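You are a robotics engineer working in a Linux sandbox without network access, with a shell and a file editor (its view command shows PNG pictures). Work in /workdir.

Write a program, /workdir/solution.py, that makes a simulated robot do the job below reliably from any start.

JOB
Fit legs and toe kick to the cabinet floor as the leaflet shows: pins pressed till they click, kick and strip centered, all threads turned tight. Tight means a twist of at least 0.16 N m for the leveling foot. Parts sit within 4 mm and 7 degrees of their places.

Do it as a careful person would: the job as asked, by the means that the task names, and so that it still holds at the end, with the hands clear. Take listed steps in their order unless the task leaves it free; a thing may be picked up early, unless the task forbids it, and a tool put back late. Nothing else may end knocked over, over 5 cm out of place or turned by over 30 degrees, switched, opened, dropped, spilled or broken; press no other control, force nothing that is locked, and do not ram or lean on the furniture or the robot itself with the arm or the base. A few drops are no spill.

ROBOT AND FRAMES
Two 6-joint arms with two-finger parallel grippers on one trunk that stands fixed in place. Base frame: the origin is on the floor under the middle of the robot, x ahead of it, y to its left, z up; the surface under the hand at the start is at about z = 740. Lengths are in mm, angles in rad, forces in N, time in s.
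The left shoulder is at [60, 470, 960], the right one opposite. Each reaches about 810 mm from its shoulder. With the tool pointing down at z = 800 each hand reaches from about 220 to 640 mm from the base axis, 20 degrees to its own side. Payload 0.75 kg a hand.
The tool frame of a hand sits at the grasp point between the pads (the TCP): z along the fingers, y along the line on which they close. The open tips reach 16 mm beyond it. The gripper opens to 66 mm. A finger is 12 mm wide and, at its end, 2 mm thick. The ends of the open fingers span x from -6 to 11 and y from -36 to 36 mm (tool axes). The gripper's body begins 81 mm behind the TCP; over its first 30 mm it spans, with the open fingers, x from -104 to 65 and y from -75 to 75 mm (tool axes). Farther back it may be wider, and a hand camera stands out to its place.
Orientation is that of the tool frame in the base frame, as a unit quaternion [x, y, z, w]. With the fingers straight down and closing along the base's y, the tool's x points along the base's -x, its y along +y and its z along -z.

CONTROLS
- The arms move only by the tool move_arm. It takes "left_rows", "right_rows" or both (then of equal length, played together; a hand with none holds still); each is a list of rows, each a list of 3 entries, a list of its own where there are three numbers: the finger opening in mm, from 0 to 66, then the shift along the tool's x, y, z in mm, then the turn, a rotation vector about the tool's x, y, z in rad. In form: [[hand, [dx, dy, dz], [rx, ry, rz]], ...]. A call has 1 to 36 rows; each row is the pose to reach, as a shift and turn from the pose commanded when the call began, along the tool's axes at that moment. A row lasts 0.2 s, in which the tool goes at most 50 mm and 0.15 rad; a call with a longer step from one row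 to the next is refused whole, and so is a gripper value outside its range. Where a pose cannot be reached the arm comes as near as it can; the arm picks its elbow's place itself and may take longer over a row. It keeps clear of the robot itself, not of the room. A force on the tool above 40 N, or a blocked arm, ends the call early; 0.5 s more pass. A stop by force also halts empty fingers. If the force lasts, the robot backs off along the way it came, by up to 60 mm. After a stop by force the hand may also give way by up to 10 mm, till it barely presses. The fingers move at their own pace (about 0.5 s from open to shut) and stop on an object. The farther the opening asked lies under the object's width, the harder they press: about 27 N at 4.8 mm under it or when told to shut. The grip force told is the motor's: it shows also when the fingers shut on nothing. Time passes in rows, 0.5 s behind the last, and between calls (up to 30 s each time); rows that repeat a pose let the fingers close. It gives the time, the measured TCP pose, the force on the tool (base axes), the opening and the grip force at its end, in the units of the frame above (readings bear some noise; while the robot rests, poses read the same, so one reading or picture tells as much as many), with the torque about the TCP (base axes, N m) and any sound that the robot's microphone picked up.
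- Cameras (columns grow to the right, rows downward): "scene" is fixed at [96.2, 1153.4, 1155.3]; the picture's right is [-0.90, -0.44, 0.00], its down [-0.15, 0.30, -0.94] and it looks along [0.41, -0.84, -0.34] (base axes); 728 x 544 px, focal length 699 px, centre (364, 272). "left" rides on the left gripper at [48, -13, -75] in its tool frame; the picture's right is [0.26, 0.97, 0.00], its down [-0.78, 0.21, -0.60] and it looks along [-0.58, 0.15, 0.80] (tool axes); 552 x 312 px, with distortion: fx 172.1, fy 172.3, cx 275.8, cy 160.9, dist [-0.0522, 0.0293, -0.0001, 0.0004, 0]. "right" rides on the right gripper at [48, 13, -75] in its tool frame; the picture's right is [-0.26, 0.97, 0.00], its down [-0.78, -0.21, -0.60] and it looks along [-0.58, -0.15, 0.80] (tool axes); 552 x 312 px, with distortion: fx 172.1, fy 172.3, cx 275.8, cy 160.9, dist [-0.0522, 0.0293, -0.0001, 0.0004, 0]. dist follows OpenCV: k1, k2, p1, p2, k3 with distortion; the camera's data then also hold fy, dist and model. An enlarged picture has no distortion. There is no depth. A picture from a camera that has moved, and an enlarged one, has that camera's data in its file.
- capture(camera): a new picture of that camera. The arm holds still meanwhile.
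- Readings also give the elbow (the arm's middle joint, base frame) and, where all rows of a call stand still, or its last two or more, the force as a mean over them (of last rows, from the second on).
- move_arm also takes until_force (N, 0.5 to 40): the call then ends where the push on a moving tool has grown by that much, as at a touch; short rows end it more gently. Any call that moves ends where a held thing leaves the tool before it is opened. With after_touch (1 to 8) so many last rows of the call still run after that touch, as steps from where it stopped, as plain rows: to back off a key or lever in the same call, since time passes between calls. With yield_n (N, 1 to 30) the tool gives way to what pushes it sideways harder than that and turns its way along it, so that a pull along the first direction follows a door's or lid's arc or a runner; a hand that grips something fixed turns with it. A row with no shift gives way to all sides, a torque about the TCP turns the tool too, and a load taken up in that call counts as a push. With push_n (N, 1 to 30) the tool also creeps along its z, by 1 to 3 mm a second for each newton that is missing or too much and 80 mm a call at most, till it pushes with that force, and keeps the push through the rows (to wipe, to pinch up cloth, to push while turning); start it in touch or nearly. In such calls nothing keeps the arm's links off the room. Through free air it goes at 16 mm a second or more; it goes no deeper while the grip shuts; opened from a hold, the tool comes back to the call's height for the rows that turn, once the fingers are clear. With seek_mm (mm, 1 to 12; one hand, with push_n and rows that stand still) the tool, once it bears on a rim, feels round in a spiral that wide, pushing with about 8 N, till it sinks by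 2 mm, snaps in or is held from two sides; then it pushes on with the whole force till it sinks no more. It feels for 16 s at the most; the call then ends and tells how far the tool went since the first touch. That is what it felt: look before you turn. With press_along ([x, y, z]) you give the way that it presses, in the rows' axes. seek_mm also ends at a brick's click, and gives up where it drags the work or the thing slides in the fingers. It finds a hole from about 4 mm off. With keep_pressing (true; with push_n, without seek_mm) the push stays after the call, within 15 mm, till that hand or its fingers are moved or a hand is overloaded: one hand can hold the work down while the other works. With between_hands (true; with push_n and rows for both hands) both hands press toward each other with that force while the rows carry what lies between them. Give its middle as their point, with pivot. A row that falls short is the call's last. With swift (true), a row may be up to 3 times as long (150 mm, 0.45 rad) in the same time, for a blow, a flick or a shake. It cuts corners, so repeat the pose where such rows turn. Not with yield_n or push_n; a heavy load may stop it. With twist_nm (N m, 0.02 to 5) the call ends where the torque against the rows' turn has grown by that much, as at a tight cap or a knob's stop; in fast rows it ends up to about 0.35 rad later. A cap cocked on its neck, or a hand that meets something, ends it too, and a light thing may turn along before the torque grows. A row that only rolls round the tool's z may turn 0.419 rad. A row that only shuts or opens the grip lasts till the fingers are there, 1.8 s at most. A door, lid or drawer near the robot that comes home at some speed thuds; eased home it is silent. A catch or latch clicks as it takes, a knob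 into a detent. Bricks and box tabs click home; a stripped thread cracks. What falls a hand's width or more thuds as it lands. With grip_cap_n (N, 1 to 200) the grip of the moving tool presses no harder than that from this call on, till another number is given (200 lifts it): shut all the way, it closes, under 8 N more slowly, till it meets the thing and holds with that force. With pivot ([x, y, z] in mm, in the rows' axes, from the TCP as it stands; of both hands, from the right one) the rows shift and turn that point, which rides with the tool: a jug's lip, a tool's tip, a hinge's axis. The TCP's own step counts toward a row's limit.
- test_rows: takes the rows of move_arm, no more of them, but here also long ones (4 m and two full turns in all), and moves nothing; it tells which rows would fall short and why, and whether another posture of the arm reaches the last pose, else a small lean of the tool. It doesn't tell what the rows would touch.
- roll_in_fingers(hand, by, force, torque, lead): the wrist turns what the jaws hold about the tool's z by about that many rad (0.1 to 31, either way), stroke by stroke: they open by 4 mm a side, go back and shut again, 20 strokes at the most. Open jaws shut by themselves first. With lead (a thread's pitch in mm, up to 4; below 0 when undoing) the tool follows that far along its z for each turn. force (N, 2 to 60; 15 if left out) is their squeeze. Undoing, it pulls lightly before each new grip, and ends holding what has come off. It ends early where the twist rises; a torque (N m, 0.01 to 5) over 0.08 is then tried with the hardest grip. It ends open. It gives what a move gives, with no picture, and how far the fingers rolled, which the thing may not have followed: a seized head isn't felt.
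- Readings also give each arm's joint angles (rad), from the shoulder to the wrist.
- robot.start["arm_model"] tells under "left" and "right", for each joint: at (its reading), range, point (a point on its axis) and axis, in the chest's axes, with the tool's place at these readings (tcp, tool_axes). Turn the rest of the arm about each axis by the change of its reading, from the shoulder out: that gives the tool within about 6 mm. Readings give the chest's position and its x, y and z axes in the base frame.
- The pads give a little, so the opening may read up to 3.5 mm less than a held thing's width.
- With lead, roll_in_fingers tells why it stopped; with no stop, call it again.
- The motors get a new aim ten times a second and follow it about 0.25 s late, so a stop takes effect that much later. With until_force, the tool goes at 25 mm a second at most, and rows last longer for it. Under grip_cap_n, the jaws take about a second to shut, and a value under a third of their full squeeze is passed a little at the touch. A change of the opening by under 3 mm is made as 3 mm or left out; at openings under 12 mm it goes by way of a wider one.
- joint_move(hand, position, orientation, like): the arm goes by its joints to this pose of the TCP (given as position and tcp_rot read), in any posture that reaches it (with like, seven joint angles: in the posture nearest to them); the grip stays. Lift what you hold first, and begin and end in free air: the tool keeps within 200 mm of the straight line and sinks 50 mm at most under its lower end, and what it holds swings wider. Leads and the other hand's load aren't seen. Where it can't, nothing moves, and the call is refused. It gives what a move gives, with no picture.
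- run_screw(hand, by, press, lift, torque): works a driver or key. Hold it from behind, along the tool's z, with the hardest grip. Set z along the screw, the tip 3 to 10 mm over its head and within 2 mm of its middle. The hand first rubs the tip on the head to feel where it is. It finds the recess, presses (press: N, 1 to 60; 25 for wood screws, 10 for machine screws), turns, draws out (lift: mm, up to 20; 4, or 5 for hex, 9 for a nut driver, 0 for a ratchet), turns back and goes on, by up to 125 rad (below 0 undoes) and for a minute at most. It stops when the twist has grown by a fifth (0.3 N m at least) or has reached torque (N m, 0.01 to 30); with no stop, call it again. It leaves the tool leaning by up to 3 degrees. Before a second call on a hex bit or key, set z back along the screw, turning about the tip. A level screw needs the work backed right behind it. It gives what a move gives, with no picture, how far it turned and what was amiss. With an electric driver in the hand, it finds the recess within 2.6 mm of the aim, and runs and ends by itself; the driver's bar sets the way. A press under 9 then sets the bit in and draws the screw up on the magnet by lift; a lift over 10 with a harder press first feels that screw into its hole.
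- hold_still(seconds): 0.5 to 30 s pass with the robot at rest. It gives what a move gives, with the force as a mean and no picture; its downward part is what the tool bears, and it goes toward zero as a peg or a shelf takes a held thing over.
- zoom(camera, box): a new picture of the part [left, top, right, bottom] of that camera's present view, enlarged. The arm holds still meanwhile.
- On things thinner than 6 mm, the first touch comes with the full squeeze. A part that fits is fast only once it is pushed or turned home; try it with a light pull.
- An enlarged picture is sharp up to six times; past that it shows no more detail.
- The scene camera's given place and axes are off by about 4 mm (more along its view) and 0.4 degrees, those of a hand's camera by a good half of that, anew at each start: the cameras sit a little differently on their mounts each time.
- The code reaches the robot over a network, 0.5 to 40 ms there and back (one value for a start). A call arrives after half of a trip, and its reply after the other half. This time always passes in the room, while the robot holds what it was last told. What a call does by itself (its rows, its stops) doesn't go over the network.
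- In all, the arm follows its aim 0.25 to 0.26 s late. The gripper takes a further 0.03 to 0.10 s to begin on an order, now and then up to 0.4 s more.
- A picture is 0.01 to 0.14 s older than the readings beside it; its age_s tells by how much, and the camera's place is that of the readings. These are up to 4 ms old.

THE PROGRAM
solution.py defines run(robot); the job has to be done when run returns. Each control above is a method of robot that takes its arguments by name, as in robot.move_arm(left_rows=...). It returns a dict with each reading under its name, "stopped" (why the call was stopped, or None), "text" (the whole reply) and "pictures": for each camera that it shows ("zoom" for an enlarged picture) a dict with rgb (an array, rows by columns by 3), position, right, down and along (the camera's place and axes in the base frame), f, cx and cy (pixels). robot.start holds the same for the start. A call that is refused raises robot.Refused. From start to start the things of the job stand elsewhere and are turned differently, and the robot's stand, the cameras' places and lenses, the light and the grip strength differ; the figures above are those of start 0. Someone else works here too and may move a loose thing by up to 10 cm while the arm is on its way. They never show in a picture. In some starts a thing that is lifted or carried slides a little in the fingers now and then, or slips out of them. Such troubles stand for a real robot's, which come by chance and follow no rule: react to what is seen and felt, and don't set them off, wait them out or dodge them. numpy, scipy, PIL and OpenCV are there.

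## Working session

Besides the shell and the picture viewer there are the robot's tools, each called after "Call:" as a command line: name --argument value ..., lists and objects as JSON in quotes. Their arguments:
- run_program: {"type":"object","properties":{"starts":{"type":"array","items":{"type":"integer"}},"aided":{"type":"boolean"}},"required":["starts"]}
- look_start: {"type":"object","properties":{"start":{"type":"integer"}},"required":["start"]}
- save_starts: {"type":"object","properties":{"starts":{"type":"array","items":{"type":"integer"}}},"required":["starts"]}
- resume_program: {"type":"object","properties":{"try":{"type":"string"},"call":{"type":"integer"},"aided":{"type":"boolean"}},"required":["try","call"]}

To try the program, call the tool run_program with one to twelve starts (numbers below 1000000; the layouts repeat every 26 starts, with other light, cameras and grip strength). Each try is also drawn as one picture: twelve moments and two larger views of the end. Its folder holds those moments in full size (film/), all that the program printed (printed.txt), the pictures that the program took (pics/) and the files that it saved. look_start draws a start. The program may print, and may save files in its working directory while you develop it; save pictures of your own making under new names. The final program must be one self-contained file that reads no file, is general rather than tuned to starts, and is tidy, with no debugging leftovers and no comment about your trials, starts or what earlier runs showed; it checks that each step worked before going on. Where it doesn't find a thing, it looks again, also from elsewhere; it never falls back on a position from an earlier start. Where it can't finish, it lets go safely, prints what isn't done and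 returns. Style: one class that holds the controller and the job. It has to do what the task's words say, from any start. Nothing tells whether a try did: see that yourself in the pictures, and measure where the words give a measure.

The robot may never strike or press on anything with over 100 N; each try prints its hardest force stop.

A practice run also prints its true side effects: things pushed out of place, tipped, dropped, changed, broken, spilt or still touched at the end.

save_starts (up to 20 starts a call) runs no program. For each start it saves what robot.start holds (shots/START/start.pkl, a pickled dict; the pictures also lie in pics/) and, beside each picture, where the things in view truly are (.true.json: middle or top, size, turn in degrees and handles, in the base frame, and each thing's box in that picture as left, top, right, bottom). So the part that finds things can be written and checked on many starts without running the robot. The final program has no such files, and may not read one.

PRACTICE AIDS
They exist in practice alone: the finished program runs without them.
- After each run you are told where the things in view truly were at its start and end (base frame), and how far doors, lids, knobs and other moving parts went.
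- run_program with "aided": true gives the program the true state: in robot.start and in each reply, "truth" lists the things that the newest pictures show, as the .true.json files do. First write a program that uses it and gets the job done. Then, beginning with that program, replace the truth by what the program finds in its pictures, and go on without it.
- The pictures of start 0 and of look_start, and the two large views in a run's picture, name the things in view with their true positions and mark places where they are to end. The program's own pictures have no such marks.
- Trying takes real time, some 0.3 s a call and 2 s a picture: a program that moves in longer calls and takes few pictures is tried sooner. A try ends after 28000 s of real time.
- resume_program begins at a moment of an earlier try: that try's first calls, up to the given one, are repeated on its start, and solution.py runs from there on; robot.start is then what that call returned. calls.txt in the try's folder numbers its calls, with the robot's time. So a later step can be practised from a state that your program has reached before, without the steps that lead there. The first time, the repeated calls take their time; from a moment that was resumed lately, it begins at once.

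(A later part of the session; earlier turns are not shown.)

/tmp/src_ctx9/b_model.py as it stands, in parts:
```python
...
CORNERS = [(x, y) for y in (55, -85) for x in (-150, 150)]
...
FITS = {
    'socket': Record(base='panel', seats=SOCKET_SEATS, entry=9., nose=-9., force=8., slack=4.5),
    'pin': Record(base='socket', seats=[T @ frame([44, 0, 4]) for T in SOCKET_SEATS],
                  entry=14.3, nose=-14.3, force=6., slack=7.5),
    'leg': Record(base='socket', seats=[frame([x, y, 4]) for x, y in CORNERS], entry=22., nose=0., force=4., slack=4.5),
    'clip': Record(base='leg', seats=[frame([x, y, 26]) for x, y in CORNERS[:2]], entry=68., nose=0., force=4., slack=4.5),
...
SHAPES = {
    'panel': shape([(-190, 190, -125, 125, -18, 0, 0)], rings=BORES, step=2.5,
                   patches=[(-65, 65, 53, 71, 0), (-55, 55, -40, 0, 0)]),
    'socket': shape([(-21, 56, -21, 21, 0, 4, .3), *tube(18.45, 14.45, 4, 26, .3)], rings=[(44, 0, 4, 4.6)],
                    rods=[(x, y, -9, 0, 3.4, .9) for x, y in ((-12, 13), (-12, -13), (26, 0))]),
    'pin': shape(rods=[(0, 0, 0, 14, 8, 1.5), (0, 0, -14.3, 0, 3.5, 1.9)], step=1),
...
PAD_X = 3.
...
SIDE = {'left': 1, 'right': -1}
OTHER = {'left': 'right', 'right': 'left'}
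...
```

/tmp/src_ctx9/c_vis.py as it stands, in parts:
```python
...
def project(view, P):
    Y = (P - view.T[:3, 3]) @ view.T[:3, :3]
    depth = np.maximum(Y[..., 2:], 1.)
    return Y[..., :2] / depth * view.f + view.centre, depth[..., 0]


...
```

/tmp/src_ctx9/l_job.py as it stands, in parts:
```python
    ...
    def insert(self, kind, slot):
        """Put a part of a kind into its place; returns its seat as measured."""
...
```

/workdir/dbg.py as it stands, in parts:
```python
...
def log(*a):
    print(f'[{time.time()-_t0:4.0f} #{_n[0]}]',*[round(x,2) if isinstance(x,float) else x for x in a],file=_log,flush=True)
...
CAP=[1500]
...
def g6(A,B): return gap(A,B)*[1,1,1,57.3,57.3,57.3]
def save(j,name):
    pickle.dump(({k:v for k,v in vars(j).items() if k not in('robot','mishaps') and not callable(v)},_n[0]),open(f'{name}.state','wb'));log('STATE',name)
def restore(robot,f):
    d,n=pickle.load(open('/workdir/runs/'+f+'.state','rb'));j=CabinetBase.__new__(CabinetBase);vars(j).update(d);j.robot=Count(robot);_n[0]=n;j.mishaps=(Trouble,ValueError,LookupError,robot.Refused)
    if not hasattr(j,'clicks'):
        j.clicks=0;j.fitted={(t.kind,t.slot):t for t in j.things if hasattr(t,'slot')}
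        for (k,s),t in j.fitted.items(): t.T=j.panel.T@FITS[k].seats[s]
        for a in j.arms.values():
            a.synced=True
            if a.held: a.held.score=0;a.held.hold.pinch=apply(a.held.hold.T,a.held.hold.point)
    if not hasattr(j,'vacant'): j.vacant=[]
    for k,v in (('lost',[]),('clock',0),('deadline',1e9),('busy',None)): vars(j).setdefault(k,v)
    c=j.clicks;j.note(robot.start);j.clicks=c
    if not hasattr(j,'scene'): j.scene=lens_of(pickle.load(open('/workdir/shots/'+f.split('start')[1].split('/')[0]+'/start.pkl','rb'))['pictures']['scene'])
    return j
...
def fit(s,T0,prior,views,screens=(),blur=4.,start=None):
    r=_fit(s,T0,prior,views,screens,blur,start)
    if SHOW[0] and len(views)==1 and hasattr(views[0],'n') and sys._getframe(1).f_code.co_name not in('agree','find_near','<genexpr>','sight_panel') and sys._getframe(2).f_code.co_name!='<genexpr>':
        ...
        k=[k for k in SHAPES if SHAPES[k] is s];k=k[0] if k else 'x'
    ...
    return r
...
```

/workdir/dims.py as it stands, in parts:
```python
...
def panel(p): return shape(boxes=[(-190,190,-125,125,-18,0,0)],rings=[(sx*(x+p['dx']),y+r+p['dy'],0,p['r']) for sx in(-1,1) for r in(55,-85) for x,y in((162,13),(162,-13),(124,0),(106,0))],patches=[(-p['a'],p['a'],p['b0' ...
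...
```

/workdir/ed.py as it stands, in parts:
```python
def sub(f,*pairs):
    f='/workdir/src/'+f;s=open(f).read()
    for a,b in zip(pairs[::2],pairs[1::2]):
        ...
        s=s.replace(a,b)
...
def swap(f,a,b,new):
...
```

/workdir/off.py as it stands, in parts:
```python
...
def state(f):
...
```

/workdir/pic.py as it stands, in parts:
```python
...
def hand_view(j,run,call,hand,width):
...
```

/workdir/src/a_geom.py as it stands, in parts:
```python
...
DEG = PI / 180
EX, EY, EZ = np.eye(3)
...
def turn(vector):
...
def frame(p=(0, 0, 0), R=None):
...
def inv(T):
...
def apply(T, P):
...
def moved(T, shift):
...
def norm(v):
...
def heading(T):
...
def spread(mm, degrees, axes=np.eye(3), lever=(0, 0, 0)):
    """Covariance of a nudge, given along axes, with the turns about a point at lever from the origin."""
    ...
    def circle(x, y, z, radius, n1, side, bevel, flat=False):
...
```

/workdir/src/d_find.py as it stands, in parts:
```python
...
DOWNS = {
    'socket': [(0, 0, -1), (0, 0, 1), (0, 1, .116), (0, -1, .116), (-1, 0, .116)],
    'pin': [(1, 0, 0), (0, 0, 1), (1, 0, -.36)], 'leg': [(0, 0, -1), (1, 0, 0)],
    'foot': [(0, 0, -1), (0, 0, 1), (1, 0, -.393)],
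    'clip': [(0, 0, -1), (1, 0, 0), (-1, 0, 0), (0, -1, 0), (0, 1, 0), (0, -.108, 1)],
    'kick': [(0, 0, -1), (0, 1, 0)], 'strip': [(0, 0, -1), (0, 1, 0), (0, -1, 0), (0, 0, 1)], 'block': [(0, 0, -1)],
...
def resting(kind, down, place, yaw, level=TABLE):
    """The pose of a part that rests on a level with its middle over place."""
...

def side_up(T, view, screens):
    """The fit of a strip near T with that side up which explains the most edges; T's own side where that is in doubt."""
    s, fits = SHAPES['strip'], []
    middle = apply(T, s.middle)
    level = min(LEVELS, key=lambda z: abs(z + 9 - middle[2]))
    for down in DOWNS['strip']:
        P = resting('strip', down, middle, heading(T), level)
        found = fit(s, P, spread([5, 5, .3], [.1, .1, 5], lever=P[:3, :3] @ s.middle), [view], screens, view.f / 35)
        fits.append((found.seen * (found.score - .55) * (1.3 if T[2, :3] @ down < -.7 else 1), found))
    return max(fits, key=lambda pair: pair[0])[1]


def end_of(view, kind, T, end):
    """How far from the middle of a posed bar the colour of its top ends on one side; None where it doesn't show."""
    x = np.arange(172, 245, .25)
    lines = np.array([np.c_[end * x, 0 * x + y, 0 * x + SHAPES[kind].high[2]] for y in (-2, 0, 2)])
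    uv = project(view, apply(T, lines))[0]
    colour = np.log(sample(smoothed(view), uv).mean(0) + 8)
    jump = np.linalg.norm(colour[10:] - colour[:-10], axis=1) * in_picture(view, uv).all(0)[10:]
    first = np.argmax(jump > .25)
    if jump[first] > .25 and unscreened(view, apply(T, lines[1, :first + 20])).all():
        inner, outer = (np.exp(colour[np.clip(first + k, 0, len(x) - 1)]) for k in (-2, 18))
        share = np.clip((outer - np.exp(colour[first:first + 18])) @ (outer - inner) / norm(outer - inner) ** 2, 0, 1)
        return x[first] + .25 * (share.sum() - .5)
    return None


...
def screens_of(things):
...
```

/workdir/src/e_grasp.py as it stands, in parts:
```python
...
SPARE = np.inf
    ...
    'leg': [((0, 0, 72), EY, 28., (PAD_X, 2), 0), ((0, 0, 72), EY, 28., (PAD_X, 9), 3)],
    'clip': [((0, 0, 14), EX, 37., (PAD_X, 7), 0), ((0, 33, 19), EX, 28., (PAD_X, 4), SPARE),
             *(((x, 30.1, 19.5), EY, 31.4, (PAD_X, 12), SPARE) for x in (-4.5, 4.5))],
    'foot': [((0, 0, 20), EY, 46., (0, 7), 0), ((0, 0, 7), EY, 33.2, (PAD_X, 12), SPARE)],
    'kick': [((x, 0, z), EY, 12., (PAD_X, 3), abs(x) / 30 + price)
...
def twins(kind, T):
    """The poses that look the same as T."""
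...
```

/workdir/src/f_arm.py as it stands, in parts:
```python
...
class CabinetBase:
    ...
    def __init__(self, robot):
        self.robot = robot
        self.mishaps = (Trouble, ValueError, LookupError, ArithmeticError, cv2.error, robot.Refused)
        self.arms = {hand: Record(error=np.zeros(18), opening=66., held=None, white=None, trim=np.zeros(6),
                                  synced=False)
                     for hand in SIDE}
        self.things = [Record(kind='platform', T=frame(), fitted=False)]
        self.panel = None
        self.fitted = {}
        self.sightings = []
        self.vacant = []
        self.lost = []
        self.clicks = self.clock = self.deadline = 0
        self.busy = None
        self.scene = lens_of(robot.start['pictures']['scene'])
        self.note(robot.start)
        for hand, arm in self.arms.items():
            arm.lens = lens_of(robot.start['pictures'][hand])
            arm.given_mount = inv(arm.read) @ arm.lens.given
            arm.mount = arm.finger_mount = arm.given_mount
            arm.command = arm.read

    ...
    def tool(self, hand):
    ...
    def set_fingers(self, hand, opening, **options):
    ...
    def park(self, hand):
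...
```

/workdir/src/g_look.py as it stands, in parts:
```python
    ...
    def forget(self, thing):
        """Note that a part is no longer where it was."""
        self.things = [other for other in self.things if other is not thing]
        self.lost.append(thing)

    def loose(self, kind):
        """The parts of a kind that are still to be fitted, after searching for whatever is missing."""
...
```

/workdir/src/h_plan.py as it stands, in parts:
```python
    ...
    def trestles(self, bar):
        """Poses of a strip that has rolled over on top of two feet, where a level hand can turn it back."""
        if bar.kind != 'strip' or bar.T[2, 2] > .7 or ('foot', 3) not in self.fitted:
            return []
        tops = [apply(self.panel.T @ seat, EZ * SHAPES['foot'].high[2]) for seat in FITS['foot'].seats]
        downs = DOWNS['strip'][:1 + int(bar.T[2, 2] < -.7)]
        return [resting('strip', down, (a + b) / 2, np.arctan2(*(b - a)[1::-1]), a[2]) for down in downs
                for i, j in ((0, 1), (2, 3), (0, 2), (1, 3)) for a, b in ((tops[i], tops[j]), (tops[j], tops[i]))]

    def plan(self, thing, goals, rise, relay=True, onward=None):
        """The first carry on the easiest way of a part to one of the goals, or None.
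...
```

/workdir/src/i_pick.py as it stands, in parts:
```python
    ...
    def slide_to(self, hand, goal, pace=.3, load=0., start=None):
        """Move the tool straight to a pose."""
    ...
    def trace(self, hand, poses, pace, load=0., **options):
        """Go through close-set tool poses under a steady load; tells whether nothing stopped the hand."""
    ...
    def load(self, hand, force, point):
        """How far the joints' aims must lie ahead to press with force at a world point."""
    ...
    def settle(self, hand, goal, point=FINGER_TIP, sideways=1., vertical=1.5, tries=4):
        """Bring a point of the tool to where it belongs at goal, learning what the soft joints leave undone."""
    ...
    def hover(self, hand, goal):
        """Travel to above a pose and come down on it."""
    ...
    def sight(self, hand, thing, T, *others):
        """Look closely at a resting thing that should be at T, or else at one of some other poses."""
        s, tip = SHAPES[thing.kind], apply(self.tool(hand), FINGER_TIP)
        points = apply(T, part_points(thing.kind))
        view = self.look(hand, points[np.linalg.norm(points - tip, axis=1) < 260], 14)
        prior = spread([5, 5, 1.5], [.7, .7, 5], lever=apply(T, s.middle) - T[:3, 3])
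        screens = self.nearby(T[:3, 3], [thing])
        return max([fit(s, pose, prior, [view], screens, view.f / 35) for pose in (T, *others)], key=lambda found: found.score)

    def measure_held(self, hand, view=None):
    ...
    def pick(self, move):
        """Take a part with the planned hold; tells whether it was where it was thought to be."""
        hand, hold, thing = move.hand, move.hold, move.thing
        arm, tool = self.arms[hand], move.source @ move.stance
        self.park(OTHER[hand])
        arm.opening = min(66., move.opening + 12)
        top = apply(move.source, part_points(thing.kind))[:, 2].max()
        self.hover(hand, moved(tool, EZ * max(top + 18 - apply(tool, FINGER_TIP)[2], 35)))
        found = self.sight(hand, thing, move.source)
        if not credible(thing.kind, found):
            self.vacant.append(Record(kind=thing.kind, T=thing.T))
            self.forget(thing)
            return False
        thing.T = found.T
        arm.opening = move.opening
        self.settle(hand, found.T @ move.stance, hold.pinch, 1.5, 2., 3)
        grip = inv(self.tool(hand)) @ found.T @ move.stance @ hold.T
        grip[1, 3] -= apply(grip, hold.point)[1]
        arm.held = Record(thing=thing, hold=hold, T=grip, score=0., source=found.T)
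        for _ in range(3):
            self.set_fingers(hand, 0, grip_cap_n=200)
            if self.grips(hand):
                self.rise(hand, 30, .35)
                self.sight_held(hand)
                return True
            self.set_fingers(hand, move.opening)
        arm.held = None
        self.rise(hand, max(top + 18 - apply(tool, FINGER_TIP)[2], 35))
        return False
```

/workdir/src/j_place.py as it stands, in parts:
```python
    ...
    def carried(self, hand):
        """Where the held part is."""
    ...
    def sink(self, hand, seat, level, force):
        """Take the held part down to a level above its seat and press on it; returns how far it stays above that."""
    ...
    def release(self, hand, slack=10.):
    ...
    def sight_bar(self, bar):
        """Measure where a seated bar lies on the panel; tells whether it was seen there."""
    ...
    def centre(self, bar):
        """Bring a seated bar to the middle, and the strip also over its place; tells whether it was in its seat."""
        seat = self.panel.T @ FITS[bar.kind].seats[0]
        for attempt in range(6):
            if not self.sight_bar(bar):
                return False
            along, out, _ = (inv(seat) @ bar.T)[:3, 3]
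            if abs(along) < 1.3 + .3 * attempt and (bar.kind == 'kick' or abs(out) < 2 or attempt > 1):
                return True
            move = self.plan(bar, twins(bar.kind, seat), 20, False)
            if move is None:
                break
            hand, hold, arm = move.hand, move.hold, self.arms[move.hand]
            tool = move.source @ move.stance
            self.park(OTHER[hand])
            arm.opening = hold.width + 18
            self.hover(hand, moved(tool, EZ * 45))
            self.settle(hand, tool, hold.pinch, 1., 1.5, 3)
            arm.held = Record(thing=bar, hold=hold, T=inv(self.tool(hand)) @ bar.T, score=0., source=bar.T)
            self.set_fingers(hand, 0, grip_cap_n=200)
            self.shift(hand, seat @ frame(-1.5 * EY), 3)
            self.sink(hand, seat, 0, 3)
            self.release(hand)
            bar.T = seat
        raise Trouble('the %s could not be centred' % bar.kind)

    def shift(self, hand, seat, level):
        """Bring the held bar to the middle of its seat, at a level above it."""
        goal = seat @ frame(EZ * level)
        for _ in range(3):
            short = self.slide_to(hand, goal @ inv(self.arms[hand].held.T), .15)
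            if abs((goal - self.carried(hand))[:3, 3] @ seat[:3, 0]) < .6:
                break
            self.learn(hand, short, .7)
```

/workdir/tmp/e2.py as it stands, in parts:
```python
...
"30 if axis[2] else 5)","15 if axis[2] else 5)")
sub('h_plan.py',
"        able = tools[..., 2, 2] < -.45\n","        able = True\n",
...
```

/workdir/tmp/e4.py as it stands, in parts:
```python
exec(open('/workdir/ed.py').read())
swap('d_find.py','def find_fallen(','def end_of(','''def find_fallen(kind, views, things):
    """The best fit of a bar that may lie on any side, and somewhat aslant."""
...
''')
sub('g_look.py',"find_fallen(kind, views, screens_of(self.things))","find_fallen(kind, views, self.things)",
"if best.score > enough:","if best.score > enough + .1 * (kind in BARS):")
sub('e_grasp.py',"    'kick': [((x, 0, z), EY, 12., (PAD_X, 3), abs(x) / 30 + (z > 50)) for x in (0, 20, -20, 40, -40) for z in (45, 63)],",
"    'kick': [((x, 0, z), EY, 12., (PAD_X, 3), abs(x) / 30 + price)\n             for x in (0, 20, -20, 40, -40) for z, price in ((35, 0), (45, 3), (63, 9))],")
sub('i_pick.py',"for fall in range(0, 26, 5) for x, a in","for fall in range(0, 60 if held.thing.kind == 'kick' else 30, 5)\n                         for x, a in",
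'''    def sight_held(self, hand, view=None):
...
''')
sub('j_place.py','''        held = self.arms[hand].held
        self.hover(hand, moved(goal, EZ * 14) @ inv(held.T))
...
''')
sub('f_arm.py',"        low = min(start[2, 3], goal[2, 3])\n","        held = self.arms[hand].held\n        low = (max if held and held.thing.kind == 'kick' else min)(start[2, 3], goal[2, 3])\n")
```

```bash
cd /workdir; cat > /tmp/e1.py <<'E'
import sys;sys.path.insert(0,'/workdir')
from ed import *
swap('d_find.py','def side_up(','def end_of(','''def side_up(found, view, screens):
    """The fit of a strip with that side up which explains the most edges; the one found where that is in doubt."""
    s, up, fits = SHAPES['strip'], found.T[2, :3], []
    middle = apply(found.T, s.middle)
    level = min(LEVELS, key=lambda z: abs(z + 9 - middle[2]))
    for down in DOWNS['strip']:
        T = resting('strip', down, middle, heading(found.T), level)
        other = fit(s, T, spread([5, 5, .3], [.1, .1, 5], lever=T[:3, :3] @ s.middle), [view], screens, view.f / 35)
        fits.append((other.seen * (other.score - .55) - 1e3 * (other.score < .5), other))
        if up @ down < -.7:
            fits[-1] = 1.3 * abs(fits[-1][0]), found
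    return max(fits, key=lambda pair: pair[0])[1]


''')
sub('d_find.py',"""        fits.append((other.seen * (other.score - .55) - 1e3 * (other.score < .5), other))
        if up @ down < -.7:
            fits[-1] = 1.3 * abs(fits[-1][0]), found
""","""        worth = other.seen * (other.score - .55)
        fits.append((1.3 * max(worth, 1), found) if up @ down < -.7 else (worth, other))
""","'foot': [(0, 0, -1), (0, 0, 1), (1, 0, -.393)],","'foot': [(0, 0, -1), (0, 0, 1), (1, 0, -.393), (1, 0, 0)],")
sub('i_pick.py',"""        return max([fit(s, pose, prior, [view], screens, view.f / 35) for pose in (T, *others)], key=lambda found: found.score)
""","""        found = max([fit(s, pose, prior, [view], screens, view.f / 35) for pose in (T, *others)], key=lambda found: found.score)
        return side_up(found, view, screens) if thing.kind == 'strip' and 'strip' in self.strayed else found
""","""        thing.T = found.T
        arm.opening = move.opening
""","""        thing.T = found.T
        if found.T[2, :3] @ move.source[2, :3] < .7:
            return False
        arm.opening = move.opening
""")
sub('f_arm.py',"        self.lost = []\n","        self.lost = []\n        self.strayed = set()\n")
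sub('g_look.py',"        self.lost.append(thing)\n","        self.lost.append(thing)\n        self.strayed.add(thing.kind)\n")
sub('e_grasp.py',"""((0, 33, 19), EX, 28., (PAD_X, 4), SPARE),
""","""((0, 33, 19), EX, 28., (PAD_X, 4), SPARE),
             ((0, 23.5, 14), EZ, 28., (PAD_X, 11), SPARE),
""")
sub('h_plan.py',"""        tops = [apply(self.panel.T @ seat, EZ * SHAPES['foot'].high[2]) for seat in FITS['foot'].seats]
""","""        tops = apply(self.panel.T, CORNERS @ np.eye(2, 3))
""","np.arctan2(*(b - a)[1::-1]), a[2])","np.arctan2(*(b - a)[1::-1]), FOOT_TOP)")
E
python3 /tmp/e1.py; sed -i "s/for k,v in (('lost',\[\]),/for k,v in (('lost',[]),('strayed',set()),/" dbg.py; cat off.py t16.py | head -60; grep -n "abs(down\[2\])" src/*.py; python3 lint.py
```

```text
# offline: load a state without a robot
import glob,os,sys
os.chdir('/workdir/tmp')
exec(''.join(open(f).read() for f in sorted(glob.glob('/workdir/src/[a-y]_*.py')))+open('/workdir/dbg.py').read())
def state(f):
    d,n=pickle.load(open('/workdir/runs/'+f+'.state','rb'));j=CabinetBase.__new__(CabinetBase);vars(j).update(d);vars(j).setdefault('lost',[]);return j
def tilt(T): return round(np.degrees(angle_between(T[:3,2],-EZ)))
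def show(m): return m and (round(float(m.cost),1),m.hand,tilt(m.source@m.stance),tilt(m.goal@inv(m.hold.T)),(rotvec(m.stance@m.hold.T)/DEG).round(),m.hold.width,m.last,m.goal[:3,3].round())
exec(open('/workdir/off.py').read())
import time
def chain_(j,t,goals,rise):
    out=[];T0=t.T
    for k in range(5):
        m=j.plan(t,goals,rise,False)
        if not m or m.cost>(11 if t.kind=='pin' else 3): m=j.plan(t,goals,rise)
        if not m: out.append(None);break
        out.append('%.0f%s:%d/%d'%(m.cost,m.hand[0],tilt(m.source@m.stance),tilt(m.goal@inv(m.hold.T))))
        if m.last: break
        t.T=m.goal
    else: out.append('LOOP')
    t.T=T0;return out
if __name__=='__main__':
  j=state('035_start15/leg0');t0=time.time()
  for kind in ('foot','clip','socket','leg','pin'):
    t=Record(kind=kind,T=None,fitted=False);j.things.append(t)
    for down in DOWNS[kind][1:]:
        res=[]
        for p,lv in (((400,430),TABLE),((570,250),TABLE),((370,180),PANEL_TOP),((370,110),PANEL_TOP)):
            for yaw in (0,2.2):
                t.T=resting(kind,down,np.array(p),yaw,lv)
                if any(overlap(t,o) for o in j.things if o is not t and o.kind!='panel'): continue
                r=chain_(j,t,twins(kind,j.panel.T@FITS[kind].seats[1]),FITS[kind].entry+30);res.append(' '.join(map(str,r)))
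        print(kind,down,round(time.time()-t0),' | '.join(res),flush=True)
    j.things.pop()
src/h_plan.py:45:            if k == 0 or (kind != 'pin' and thing.T[2, 2] < .5 and abs(down[2]) < .5):
field unused? borderType
field unused? keepdims
field unused? borderMode
field unused? max_nfev
field unused? until_force
field unused? twist_nm
field unused? orientation
field unused? indexing
field unused? dtype
field unused? loss
field unused? return_index
field unused? f_scale
longest line 135
```

```bash
cd /workdir; (timeout 1500 python3 t24.py 1 24 foot clip > tmp/mc1.txt 2>&1; timeout 1500 python3 t24.py 2 20 leg pin socket >> tmp/mc1.txt 2>&1; python3 t23.py > tmp/t23.txt 2>&1) > /dev/null 2>&1 &
cat > /tmp/e2.py <<'E'
import sys;sys.path.insert(0,'/workdir')
from ed import *
sub('j_place.py',"""(bar.kind == 'kick' or abs(out) < 2 or attempt > 1):
""","""(bar.kind == 'kick' or abs(out) < 3 or attempt > 3):
""","""            self.shift(hand, seat @ frame(-1.5 * EY), 3)
            self.sink(hand, seat, 0, 3)
""","""            self.shift(hand, seat, 3)
            if bar.kind == 'kick':
                self.sink(hand, seat, 0, 3)
            else:
                self.rock(hand, seat, 7 + attempt)
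""","""    def shift(self, hand, seat, level):
""","""    def rock(self, hand, seat, degrees):
        \"\"\"Tip the kick inward by the held strip and ease it back.

        That levers the legs' ends outward in their sockets' play, so that the kick's weight no longer makes them lean.
        \"\"\"
        back, rim = inv(self.arms[hand].held.T), frame([0, -53, -71])
        poses = [seat @ frame(EZ) @ rim @ frame(R=turn(EX * a * DEG)) @ inv(rim) @ back for a in np.linspace(0, degrees, 5)]
        self.trace(hand, [self.tool(hand), *poses[1:]], .1, self.load(hand, -1.5 * seat[:3, 1], seat[:3, 3]))
        self.trace(hand, poses[::-1], .05)

    def shift(self, hand, seat, level):
""")
E
python3 /tmp/e2.py
cat > exp.py <<'E'
def grab(j,bar,seat):
    move=j.plan(bar,twins(bar.kind,seat),20,False)
    hand,hold,arm=move.hand,move.hold,j.arms[move.hand];tool=move.source@move.stance
    j.park(OTHER[hand]);arm.opening=hold.width+18
    j.hover(hand,moved(tool,EZ*45));j.settle(hand,tool,hold.pinch,1.,1.5,3)
    arm.held=Record(thing=bar,hold=hold,T=inv(j.tool(hand))@bar.T,score=0.,source=bar.T)
    j.set_fingers(hand,0,grip_cap_n=200);return hand
def run(robot):
    n={1507:13}.get(int(robot.start['clock']))
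    for k in (13,22,44):
        d=pickle.load(open('/workdir/runs/039_start%d/strip0.state'%k,'rb'))[0]
        if norm(d['arms']['left'].read[:3,3]-robot.start['left_position'])+norm(d['arms']['right'].read[:3,3]-robot.start['right_position'])<3: n=k
    j=restore(robot,'039_start%d/strip0'%n);bar=j.fitted['strip',0];seat=j.panel.T@FITS['strip'].seats[0];CAP[0]=_n[0]+260
    def out():
        j.sight_bar(bar);return (inv(seat)@bar.T)[1,3]
    for deg in (7,9,7,5,7):
        h=grab(j,bar,seat);j.shift(h,seat,3);j.rock(h,seat,deg);log('  held at',g6(inv(seat)@j.carried(h),frame()));j.release(h);bar.T=seat
        o=out();print('rock',deg,round(o,1),end=' | ')
        if o<3.5 and deg!=5:
            h=grab(j,bar,seat);j.slide_to(h,seat@frame([0,9,-1],turn(-EX*4*DEG))@inv(j.arms[h].held.T),.15,j.load(h,2*seat[:3,1]-3*EZ,seat[:3,3]));j.release(h);bar.T=seat@frame([0,4,0])
            print('pushed',round(out(),1),end=' | ')
    j.centre(bar);print('end',round((inv(seat)@bar.T)[1,3],1))
    for h in SIDE: j.park(h)
E
./build.sh exp.py; python3 lint.py | grep -v "field unused"; grep -h "STATE strip0" runs/039_start{13,22,44}/log.txt
```

```text
longest line 135
[7496 #1012] STATE strip0
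[6702 #932] STATE strip0
[8036 #1063] STATE strip0
```

Call:
resume_program --try "039_start13" --call 1012

```text
start 13: the program ran to its end; ended at 1773 s after 136 calls; force stops 0; side effects: none; picture: runs/040_start13/film.png
truly, at the start (base frame, mm): cabinet floor panel middle [338.0, 35.0, 749.0], turned -90.0 degrees; leg socket middle [309.0, 310.0, 757.0], turned -41.0 degrees; square leg middle [347.0, -209.0, 791.0], turned -162.0 degrees; leg socket middle [424.0, 559.0, 757.0], turned 33.0 degrees; square leg middle [402.0, -193.0, 791.0], turned -69.0 degrees; leg socket middle [438.0, 283.0, 757.0], turned -1.0 degrees; square leg middle [430.0, -302.0, 791.0], turned -47.0 degrees; leg socket middle [595.0, 343.0, 757.0], turned 84.0 degrees; square leg middle [638.0, -139.0, 791.0], turned -100.0 degrees; toe kick clip middle [655.0, 89.0, 754.0], turned 179.0 degrees; toe kick clip middle [470.0, 393.0, 754.0], turned -176.0 degrees; toe kick middle [590.0, 42.0, 786.0], turned -90.0 degrees; sealing strip middle [503.0, 49.0, 748.0], turned -93.0 degrees; locking pin middle [255.0, 471.0, 748.0], turned 24.0 degrees; leveling foot middle [360.0, -388.0, 752.0], turned 84.0 degrees; locking pin middle [351.0, 589.0, 748.0], turned 67.0 degrees
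truly, at the end (base frame, mm): cabinet floor panel middle [337.0, 35.0, 749.0], turned -90.0 degrees; leg socket middle [253.0, -98.0, 766.0], turned 89.0 degrees; square leg middle [392.0, 185.0, 813.0], turned 90.0 degrees; leg socket middle [392.0, 167.0, 766.0], turned -90.0 degrees; square leg middle [253.0, 185.0, 813.0], turned 177.0 degrees; leg socket middle [252.0, 167.0, 766.0], turned -91.0 degrees; square leg middle [392.0, -116.0, 813.0], turned -90.0 degrees; leg socket middle [392.0, -98.0, 766.0], turned 90.0 degrees; square leg middle [252.0, -115.0, 813.0], turned -91.0 degrees; toe kick clip middle [405.0, -115.0, 798.0], turned -90.0 degrees; toe kick clip middle [405.0, 185.0, 798.0], turned -90.0 degrees; toe kick middle [428.0, 38.0, 826.0], turned -90.0 degrees; sealing strip middle [429.0, 34.0, 862.0], turned -90.0 degrees; locking pin middle [252.0, 141.0, 761.0], turned -45.0 degrees; leveling foot middle [252.0, -115.0, 864.0], turned 55.0 degrees; locking pin middle [392.0, 141.0, 761.0], turned -134.0 degrees
rock 7 1.9 | pushed 7.9 | rock 9 1.0 | pushed 8.7 | rock 7 1.6 | pushed 7.5 | rock 5 1.5 | rock 7 5.0 | end 1.8
```

```bash
cd /workdir; cat tmp/mc1.txt tmp/t23.txt; ls runs | tail -3
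```

```text
foot fail 3 of 24 carries [ 0  9 15] t 22
   22 down3 [ 672. -187.] lv740 [None] [(87, 'kick'), (113, 'leaflet')]
   44 down3 [ 480. -114.] lv740 [None] [(2, 'panel'), (19, 'socket')]
   43 down2 [ 613. -138.] lv740 [None] [(22, 'strip'), (68, 'panel')]
clip fail 0 of 24 carries [ 0  4 12  8] t 85
   
leg fail 0 of 20 carries [ 0 14  6] t 28
   
pin fail 0 of 20 carries [ 0  4 16] t 45
   
socket fail 0 of 20 carries [ 0  2 15  3] t 28
   
edge [np.float64(240.0), np.float64(240.0), np.float64(240.0), np.float64(240.0), np.float64(240.0), np.float64(240.0), np.float64(240.0), np.float64(240.0), np.float64(240.0), np.float64(240.0), np.float64(240.0), np.float64(196.0), np.float64(196.0), np.float64(196.0), np.float64(196.0), np.float64(196.0)] 0.01763129234313965
[(array([220., 535., 748.]), np.float64(0.74))]
['10l:40/50']
edge [np.float64(200.0), np.float64(184.0), np.float64(204.0), np.float64(200.0), np.float64(200.0), np.float64(204.0), np.float64(200.0), np.float64(196.0), np.float64(204.0), np.float64(196.0), np.float64(192.0), np.float64(204.0), np.float64(192.0), np.float64(192.0), np.float64(196.0), np.float64(196.0)] 0.15442919731140137
pin [(array([538., 590., 748.]), np.float64(0.79)), (array([266., 394., 754.]), np.float64(0.76)), (array([218., 536., 748.]), np.float64(0.74)), (array([491., 640., 748.]), np.float64(0.72))] 3
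socket [] 13
foot [(array([ 478., -120.,  752.]), np.float64(0.85)), (array([ 608., -123.,  752.]), np.float64(0.85)), (array([ 296., -394.,  752.]), np.float64(0.81)), (array([385., -99., 752.]), np.float64(0.8))] 2
leg [(array([ 430., -187.,  791.]), np.float64(0.69)), (array([ 699., -108.,  791.]), np.float64(0.68)), (array([ 260., -249.,  791.]), np.float64(0.64)), (array([245., -95., 791.]), np.float64(0.55))] 4
clip [(array([364., 695., 754.]), np.float64(0.74)), (array([579., 440., 754.]), np.float64(0.73))] 8
[508.  171.9 748. ] 0.8688661734143719
edge [np.float64(204.0), np.float64(240.0), np.float64(240.0), np.float64(240.0), np.float64(240.0), np.float64(240.0), np.float64(240.0), np.float64(240.0), np.float64(240.0), np.float64(240.0), np.float64(240.0), np.float64(240.0), np.float64(240.0), np.float64(240.0), np.float64(240.0), np.float64(240.0)]
[[  -0.    -0.4   -0.9  344. ]
 [   0.    -0.9    0.4 -318.4]
 [  -1.     0.     0.   754. ]
 [   0.     0.     0.     1. ]] 0.6570449452318158
['14r:0/0', '7l:55/35']
039_start44
039_start8
040_start13
```

```bash
cd /workdir
grep -v "fit panel" runs/040_start13/log.txt; ls runs/040_start13/ov | head -30
```

```text
[7711 #1015] settle [0.  0.6 0.3] trim [  3.   7. -11.  -2.   3.   3.]
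[7781 #1018]   shift [-0.2 -1.  -0.3 -0.   0.1 -0.1]
[7856 #1019]   trace 5 [-1.2 -0.2  0.6 -0.1  0.1 -0.3] twist 0.1 F [ 12.4 -11.7  -2.5]
[7994 #1020]   trace 5 [-1.6 -0.7  0.1  0.2 -0.2 -0.1] twist -0.0 F [-7.6  7.7 -0.9]
[7994 #1020]   held at [ 0.7 -1.5  1.1  0.2  0.2 -0.1]
[8030 #1025] BAR True [-1.   1.9 -0.8 -0.9 -0.   0. ]
[8061 #1030] settle [-1.3  2.3 -5.1] trim [  2.   8. -24.   4.  11.   3.]
[8177 #1037] BAR True [-0.4  7.9  1.  -3.4 -0.   0.2]
[8200 #1041] settle [-0.1 -0.4  0.8] trim [ 3.  5. -9. -3.  3.  5.]
[8282 #1045]   shift [-1.2 -0.3 -1.   0.1  0.2 -0. ]
[8358 #1046]   trace 5 [ 1.7  1.2 -2.   0.1  0.3 -0.3] twist 0.03 F [ 11.  -10.4  -1.7]
[8491 #1047]   trace 5 [ 0.2 -0.  -0.1 -0.  -0.2  0. ] twist 0.05 F [-8.1 10.  -0.6]
[8491 #1047]   held at [0.  0.3 0.9 0.2 0.  0. ]
[8527 #1052] BAR True [-0.8  1.   0.3 -0.1  0.   0.1]
[8545 #1055] settle [-0.6  0.1  0.7] trim [ 1. -1.  1. -2. -4.  2.]
[8654 #1062] BAR True [-3.   8.7 -0.4 -2.7 -0.   0.2]
[8678 #1066] settle [-0.4  0.6  0.4] trim [  4.  10. -17.  -1.   5.   6.]
[8732 #1069]   shift [0.2 0.5 1.4 0.  0.  0.2]
[8791 #1070]   trace 5 [-0.2 -1.1  0.2 -0.1  0.4 -0.2] twist 0.01 F [ 8.4 -7.4 -3.1]
[8896 #1071]   trace 5 [-0.1  0.5  0.3  0.1  0.1  0. ] twist -0.06 F [-8.8  8.9 -1.8]
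[8896 #1071]   held at [-0.5 -0.2  1.3 -0.1  0.1  0. ]
[8926 #1076] BAR True [-1.4  1.6 -0.4 -0.7  0.  -0. ]
[8946 #1081] settle [-0.4 -1.   0.4] trim [  4.   9. -17.   1.   6.   8.]
[9056 #1088] BAR True [-0.8  7.5  1.7 -3.3  0.   0.2]
[9074 #1091] settle [ 0.2 -0.1 -0.2] trim [  5.  14. -30.  -1.  15.   8.]
[9125 #1093]   shift [-0.5  2.1 -0.9 -0.   0.   0.1]
[9174 #1094]   trace 5 [ 1.  -1.6 -1.  -0.1  0.6 -0.1] twist 0.03 F [ 11.8 -10.8  -1.9]
[9263 #1095]   trace 5 [ 0.6 -1.1  1.3 -0.1 -0.1 -0. ] twist 0.02 F [-8.3  8.5  0. ]
[9263 #1095]   held at [ 1.1  0.6  2.3  0.1 -0.1 -0. ]
[9286 #1100] BAR True [-1.2  1.5 -0.8 -0.7 -0.   0. ]
[9304 #1105] settle [2.2 1.5 0.6] trim [  1.  15. -27.  -0.  12.   6.]
[9343 #1108]   shift [ 0.   0.8 -0.1  0.2 -0.1  0.3]
[9398 #1109]   trace 5 [ 1.2 -1.1  2.1 -0.5  0.  -0.3] twist 0.0 F [ 11.4 -12.1  -0.7]
[9511 #1110]   trace 5 [ 2.5 -0.8  4.9 -0.6 -0.8  0.2] twist 0.03 F [-6.5  7.5  3.2]
[9511 #1110]   held at [ 1.   2.7  5.9  0.8 -0.6  0.2]
[9545 #1115] BAR True [ 2.1  5.   0.4  8.3 -0.  -0.2]
[9548 #1117] BAR True [ 2.3  6.6  0.6 13.9 -0.   0. ]
[9574 #1122] settle [ 0.4 -0.7  0.7] trim [  1.   9. -15.   0.   5.  -1.]
[9642 #1125]   shift [-0.6  1.3  0.  -0.   0.  -0.2]
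[9703 #1126]   trace 5 [ 0.5 -0.  -1.7 -0.1  0.3 -0.1] twist 0.02 F [ 10.3 -10.9  -2.3]
[9820 #1127]   trace 5 [-0.7 -0.5 -1.1  0.2 -0.1  0.1] twist 0.05 F [-8.8 10.8 -1.6]
[9865 #1132] BAR True [ 1.9  5.2 -0.3 -1.9 -0.   0.1]
[9887 #1137] settle [-0.3 -0.3 -0.6] trim [  2.  11. -20.   0.   8.   2.]
[9942 #1140]   shift [-0.   1.3  2.5  0.3 -0.1  0.1]
[10010 #1141]   trace 5 [ 0.4 -1.3 -0.3 -0.   0.4 -0.1] twist 0.03 F [ 11.9 -12.2  -1.9]
[10159 #1142]   trace 5 [-1.  -1.2  0.8  0.1 -0.   0.1] twist -0.03 F [-6.5  8.  -1.6]
[10194 #1147] BAR True [-0.1  1.8 -0.9 -1.  -0.   0.1]ls: cannot access 'runs/040_start13/ov': No such file or directory
```

```bash
cd /workdir; ls runs/040_start13 runs/040_start13/pics | head -40; ls runs/039_start13/pics | wc -l; ls runs/039_start13/pics | tail -5; find runs/039_start13 -name '*true*' | head
```

```text
runs/040_start13:
calls.txt
film
film.png
log.txt
moves.pkl
pics
printed.txt
replies.txt
solution.py

runs/040_start13/pics:
1072_zoom.json
1072_zoom.png
1086_zoom.json
1086_zoom.png
1098_zoom.json
1098_zoom.png
1113_zoom.json
1113_zoom.png
1124_zoom.json
1124_zoom.png
1138_zoom.json
1138_zoom.png
1150_zoom.json
1150_zoom.png
1163_zoom.json
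1163_zoom.png
1178_zoom.json
1178_zoom.png
1180_zoom.json
1180_zoom.png
1195_zoom.json
1195_zoom.png
1211_zoom.json
1211_zoom.png
340
977_zoom.png
981_zoom.json
981_zoom.png
985_zoom.json
985_zoom.png
```

```bash
cd /workdir; python3 - <<'E'
from PIL import Image
ims=[Image.open(f'runs/039_start{n}/film.png').crop((0,600,640,1000)) for n in (20,21,22,11,43,44)]
W=Image.new('RGB',(1280,1200))
for k,i in enumerate(ims): W.paste(i,(640*(k%2),400*(k//2)))
W.save('tmp/ends.png')
E
```

```text
(no output)
```

View /workdir/tmp/ends.png

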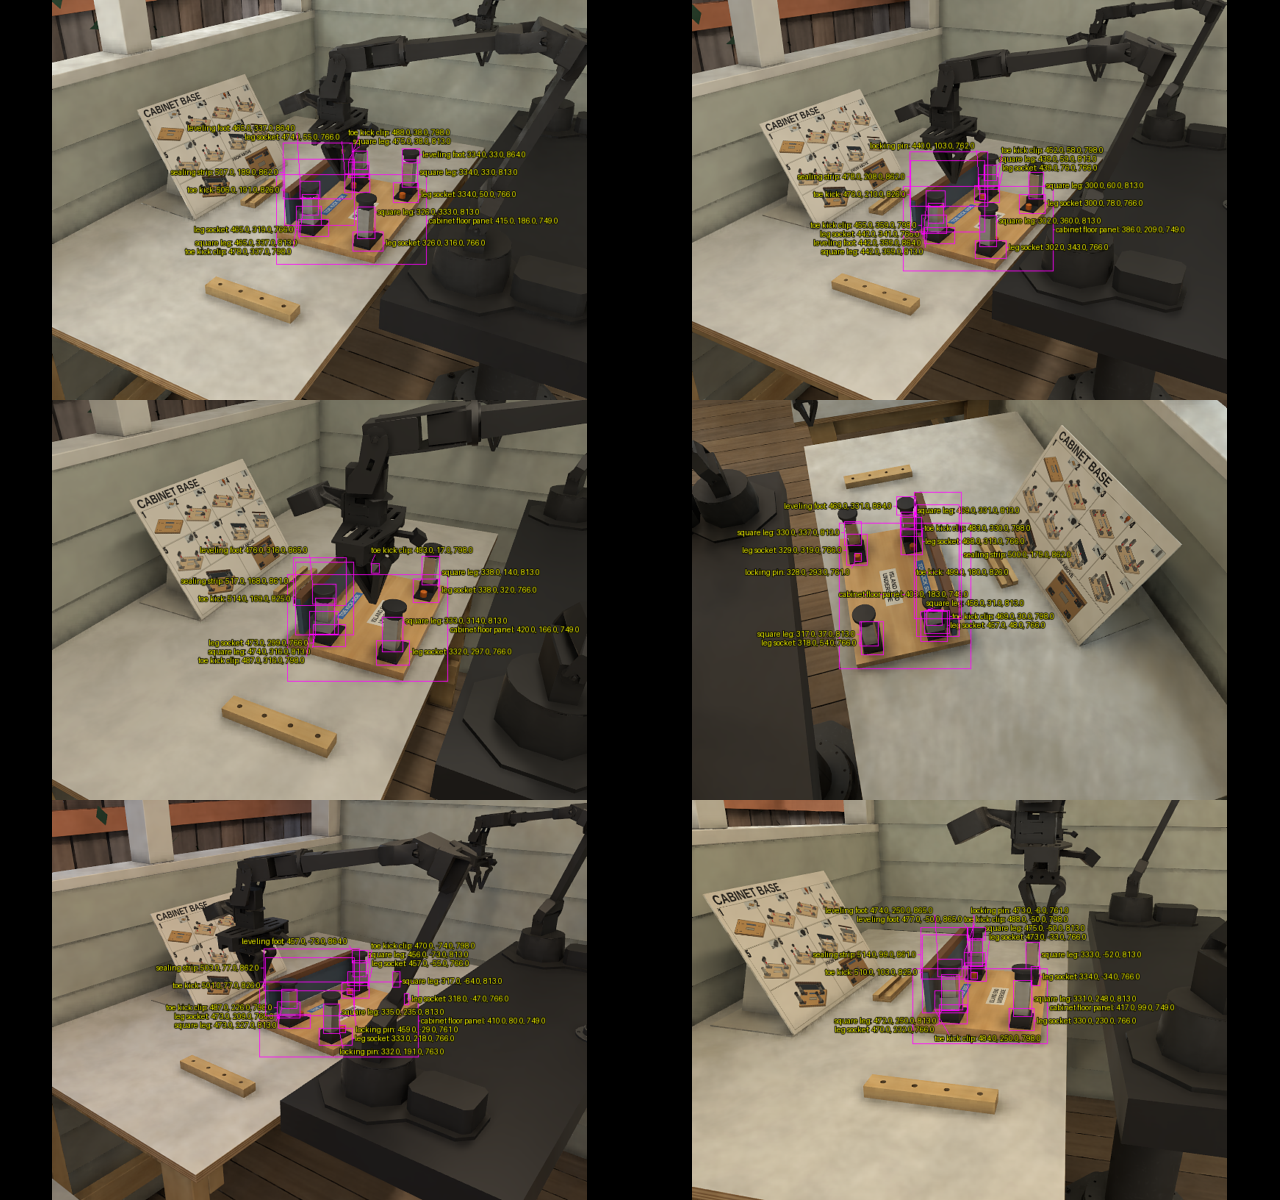

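```bash
cd /workdir; python3 - <<'E'
import json,glob
for f in sorted(glob.glob('shots/0/pics/*.true.json'))[:1]+sorted(glob.glob('shots/0/*.true.json'))[:1]:
    d=json.load(open(f))
    for t in (d if isinstance(d,list) else d.get('things',d.values())):
        if 'kick' in str(t) or 'strip' in str(t) or 'panel' in str(t): print(t)
E
grep -E "BAR|STEP (kick|strip)|TROUBLE|PICK (strip|kick)" runs/039_start12/log.txt | head -20; cat pic.py
python3 - <<'E'
from PIL import Image
Image.open('/workdir/runs/039_start12/film.png').crop((0,600,1280,1000)).resize((1920,600)).save('/workdir/tmp/e12.png')
E
```

```text
{'name': 'cabinet floor panel', 'centre': [410.0, 203.0, 749.0], 'size': [380.0, 250.0, 18.0], 'yaw': -94.0, 'tilt': 0, 'foot_top_z': [740.0, 758.0], 'box': [194, 19, 403, 187]}
{'name': 'toe kick clip', 'centre': [723.0, 585.0, 754.0], 'size': [37.0, 64.0, 28.0], 'yaw': -84.0, 'tilt': 0, 'foot_top_z': [740.0, 768.0]}
{'name': 'toe kick clip', 'centre': [583.0, 562.0, 754.0], 'size': [37.0, 64.0, 28.0], 'yaw': -179.0, 'tilt': 0, 'foot_top_z': [740.0, 768.0], 'box': [374, 197, 390, 210]}
{'name': 'toe kick', 'centre': [649.0, 125.0, 786.0], 'size': [380.0, 12.0, 80.0], 'yaw': -84.0, 'tilt': 0, 'foot_top_z': [746.0, 826.0], 'box': [181, 189, 309, 224]}
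{'name': 'sealing strip', 'centre': [577.0, 203.0, 748.0], 'size': [380.0, 19.0, 16.0], 'yaw': -90.0, 'tilt': 0, 'foot_top_z': [740.0, 756.0], 'box': [201, 166, 339, 196]}
[5881 #826] STEP kick 0
[5884 #826] PICK strip [519. 150. 748.] left cost 0.38 last True tilt 0 0 swing [0. 0. 0.] w 19.2 to [322.  52. 758.]
[6016 #841] PICK kick [594.  44. 786.] left cost 9.7 last True tilt 28 29 swing [-14.  -0.   0.] w 12.0 to [439.  46. 814.]
[6385 #864] BAR True [ 2.2 -0.  -0.3 -2.5 -0.   0.1]
[6572 #877] BAR True [-0.7 -0.9  0.3 -2.6 -0.1  0.2]
[6572 #877] STEP strip 0
[6572 #877] PICK strip [322.  51. 766.] left cost 2.55 last True tilt 15 22 swing [-0.  0. -0.] w 19.2 to [449.  46. 869.]
[6615 #885] TROUBLE RuntimeError('the left hand was stopped on its way') travel:1107 < hover:1561 < aim:1703 < hook:1768 < insert:2099
[6630 #890] PICK strip [357.  44. 767.] left cost 17.7 last False tilt 4 90 swing [ 0. -0.  0.] w 16.0 to [344. 201. 876.]
[6745 #906] PICK strip [344. 200. 884.] left cost 2.25 last True tilt 20 25 swing [ 0. -0. -0.] w 19.2 to [449.  46. 869.]
[6897 #950] PICK strip [437. 702. 750.] left cost 16.79 last False tilt 2 90 swing [-0.  0. -0.] w 16.0 to [344. 201. 876.]
[6957 #963] PICK strip [435. 702. 748.] left cost 17.43 last False tilt 1 90 swing [-0.  0. -0.] w 16.0 to [344. 201. 876.]
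[6986 #975] TROUBLE RuntimeError('no hand can bring a strip to its place') make_room:2074
[6989 #975] TROUBLE RuntimeError('no hand can bring a strip to its place') make_room:2074
[6992 #975] TROUBLE RuntimeError('no hand can bring a strip to its place') make_room:2074
[6995 #975] TROUBLE RuntimeError('no hand can bring a strip to its place') make_room:2074
[6999 #975] TROUBLE RuntimeError('no hand can bring a strip to its place') make_room:2074
[7002 #975] TROUBLE RuntimeError('no hand can bring a strip to its place') make_room:2074
[7005 #975] TROUBLE RuntimeError('no hand can bring a strip to its place') make_room:2074
import json
def picture(run,call):
    calls=[int(l.split()[0]) for l in open('/workdir/runs/%s/calls.txt'%run) if 'zoom' in l and l[0].isdigit()]
    files=sorted(glob.glob('/workdir/runs/%s/pics/*zoom.png'%run),key=lambda f:int(f.split('/')[-1].split('_')[0]))
    assert len(files)==len(calls),(len(files),len(calls))
    f=files[calls.index(call)];return {**json.load(open(f[:-3]+'json')),'rgb':cv2.imread(f)[...,::-1]}
def hand_view(j,run,call,hand,width):
    p=picture(run,call);j.robot=Record(zoom=lambda **k:{'pictures':{'zoom':p}});j.arms[hand].width=width
    return j.snap(hand,[0,0,1,1])
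```

View /workdir/tmp/e12.png

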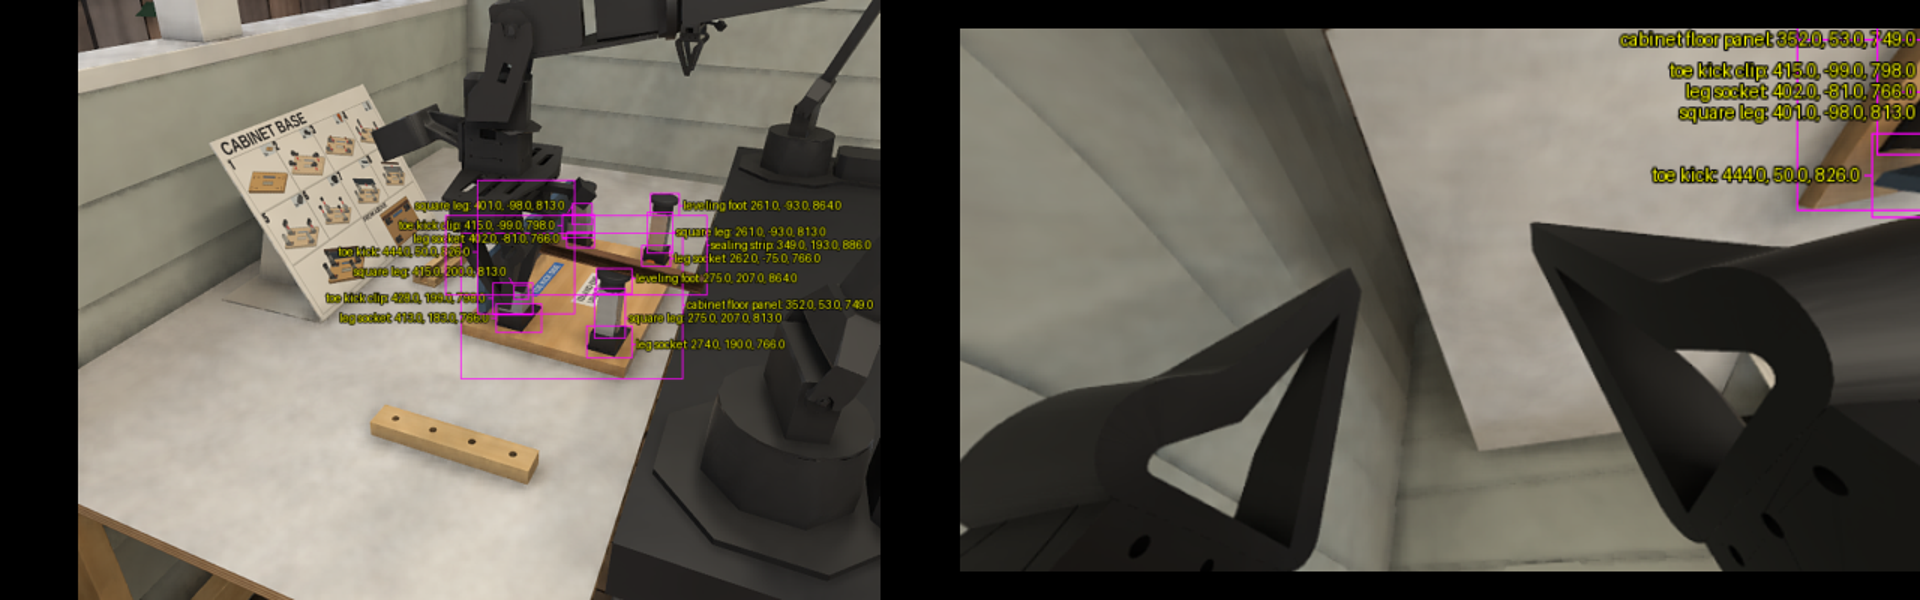

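```bash
cd /workdir; cat > t26.py <<'E'
exec(open('/workdir/off.py').read());exec(open('/workdir/pic.py').read())
tiles=[]
for n,call in ((44,1006),(20,810),(13,957),(21,859)):
    run='039_start%d'%n;j=state(run+'/kick0');v=hand_view(j,run,call,'left',0);bar=j.fitted['kick',0];s=SHAPES['kick']
    others=screens_of(t for t in j.fitted.values() if t is not bar)
    p=fit(SHAPES['panel'],j.panel.T,spread([4,4,1],.4),[v],others+[(s,bar.T)],8)
    T=p.T@inv(j.panel.T)@bar.T
    print(n,end_of(v,'kick',T,-1),g6(inv(p.T)@T,FITS['kick'].seats[0]),'eye',apply(inv(T),v.T[:3,3]))
    c=project(v,apply(T,[-190,0,80]))[0];k=10
    M=np.array([[k,0,250-k*c[0]],[0,k,250-k*c[1]]]);im=cv2.warpAffine((255*(v.rgb/255)**.6).astype(np.uint8),M,(500,500),flags=cv2.INTER_CUBIC)
    for u in project(v,apply(T,[[-190,y,z] for y in(-6,6) for z in (80,0)]+[[-180,y,80] for y in(-6,6)]))[0]: cv2.circle(im,tuple(int(a) for a in M@[*u,1]),2,(255,0,0),-1)
    tiles.append(im)
cv2.imwrite('/workdir/tmp/ke.png',np.hstack(tiles)[...,::-1])
E
python3 t26.py
```

```text
44 189.98684239387512 [-1.6 -1.   0.6 -2.9 -0.   0.1] eye [-139.8  -85.2  298.6]
20 190.0003092288971 [-0.9 -1.1  0.4 -2.4 -0.1  0.1] eye [-144.6  -84.9  296.4]
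13 190.00092458724976 [-1.  -1.1  0.7 -2.5 -0.  -0.1] eye [-141.9  -79.9  298.6]
21 189.97722268104553 [-0.6 -1.6  0.4 -1.9 -0.   0.1] eye [-143.2  -75.9  300. ]
```

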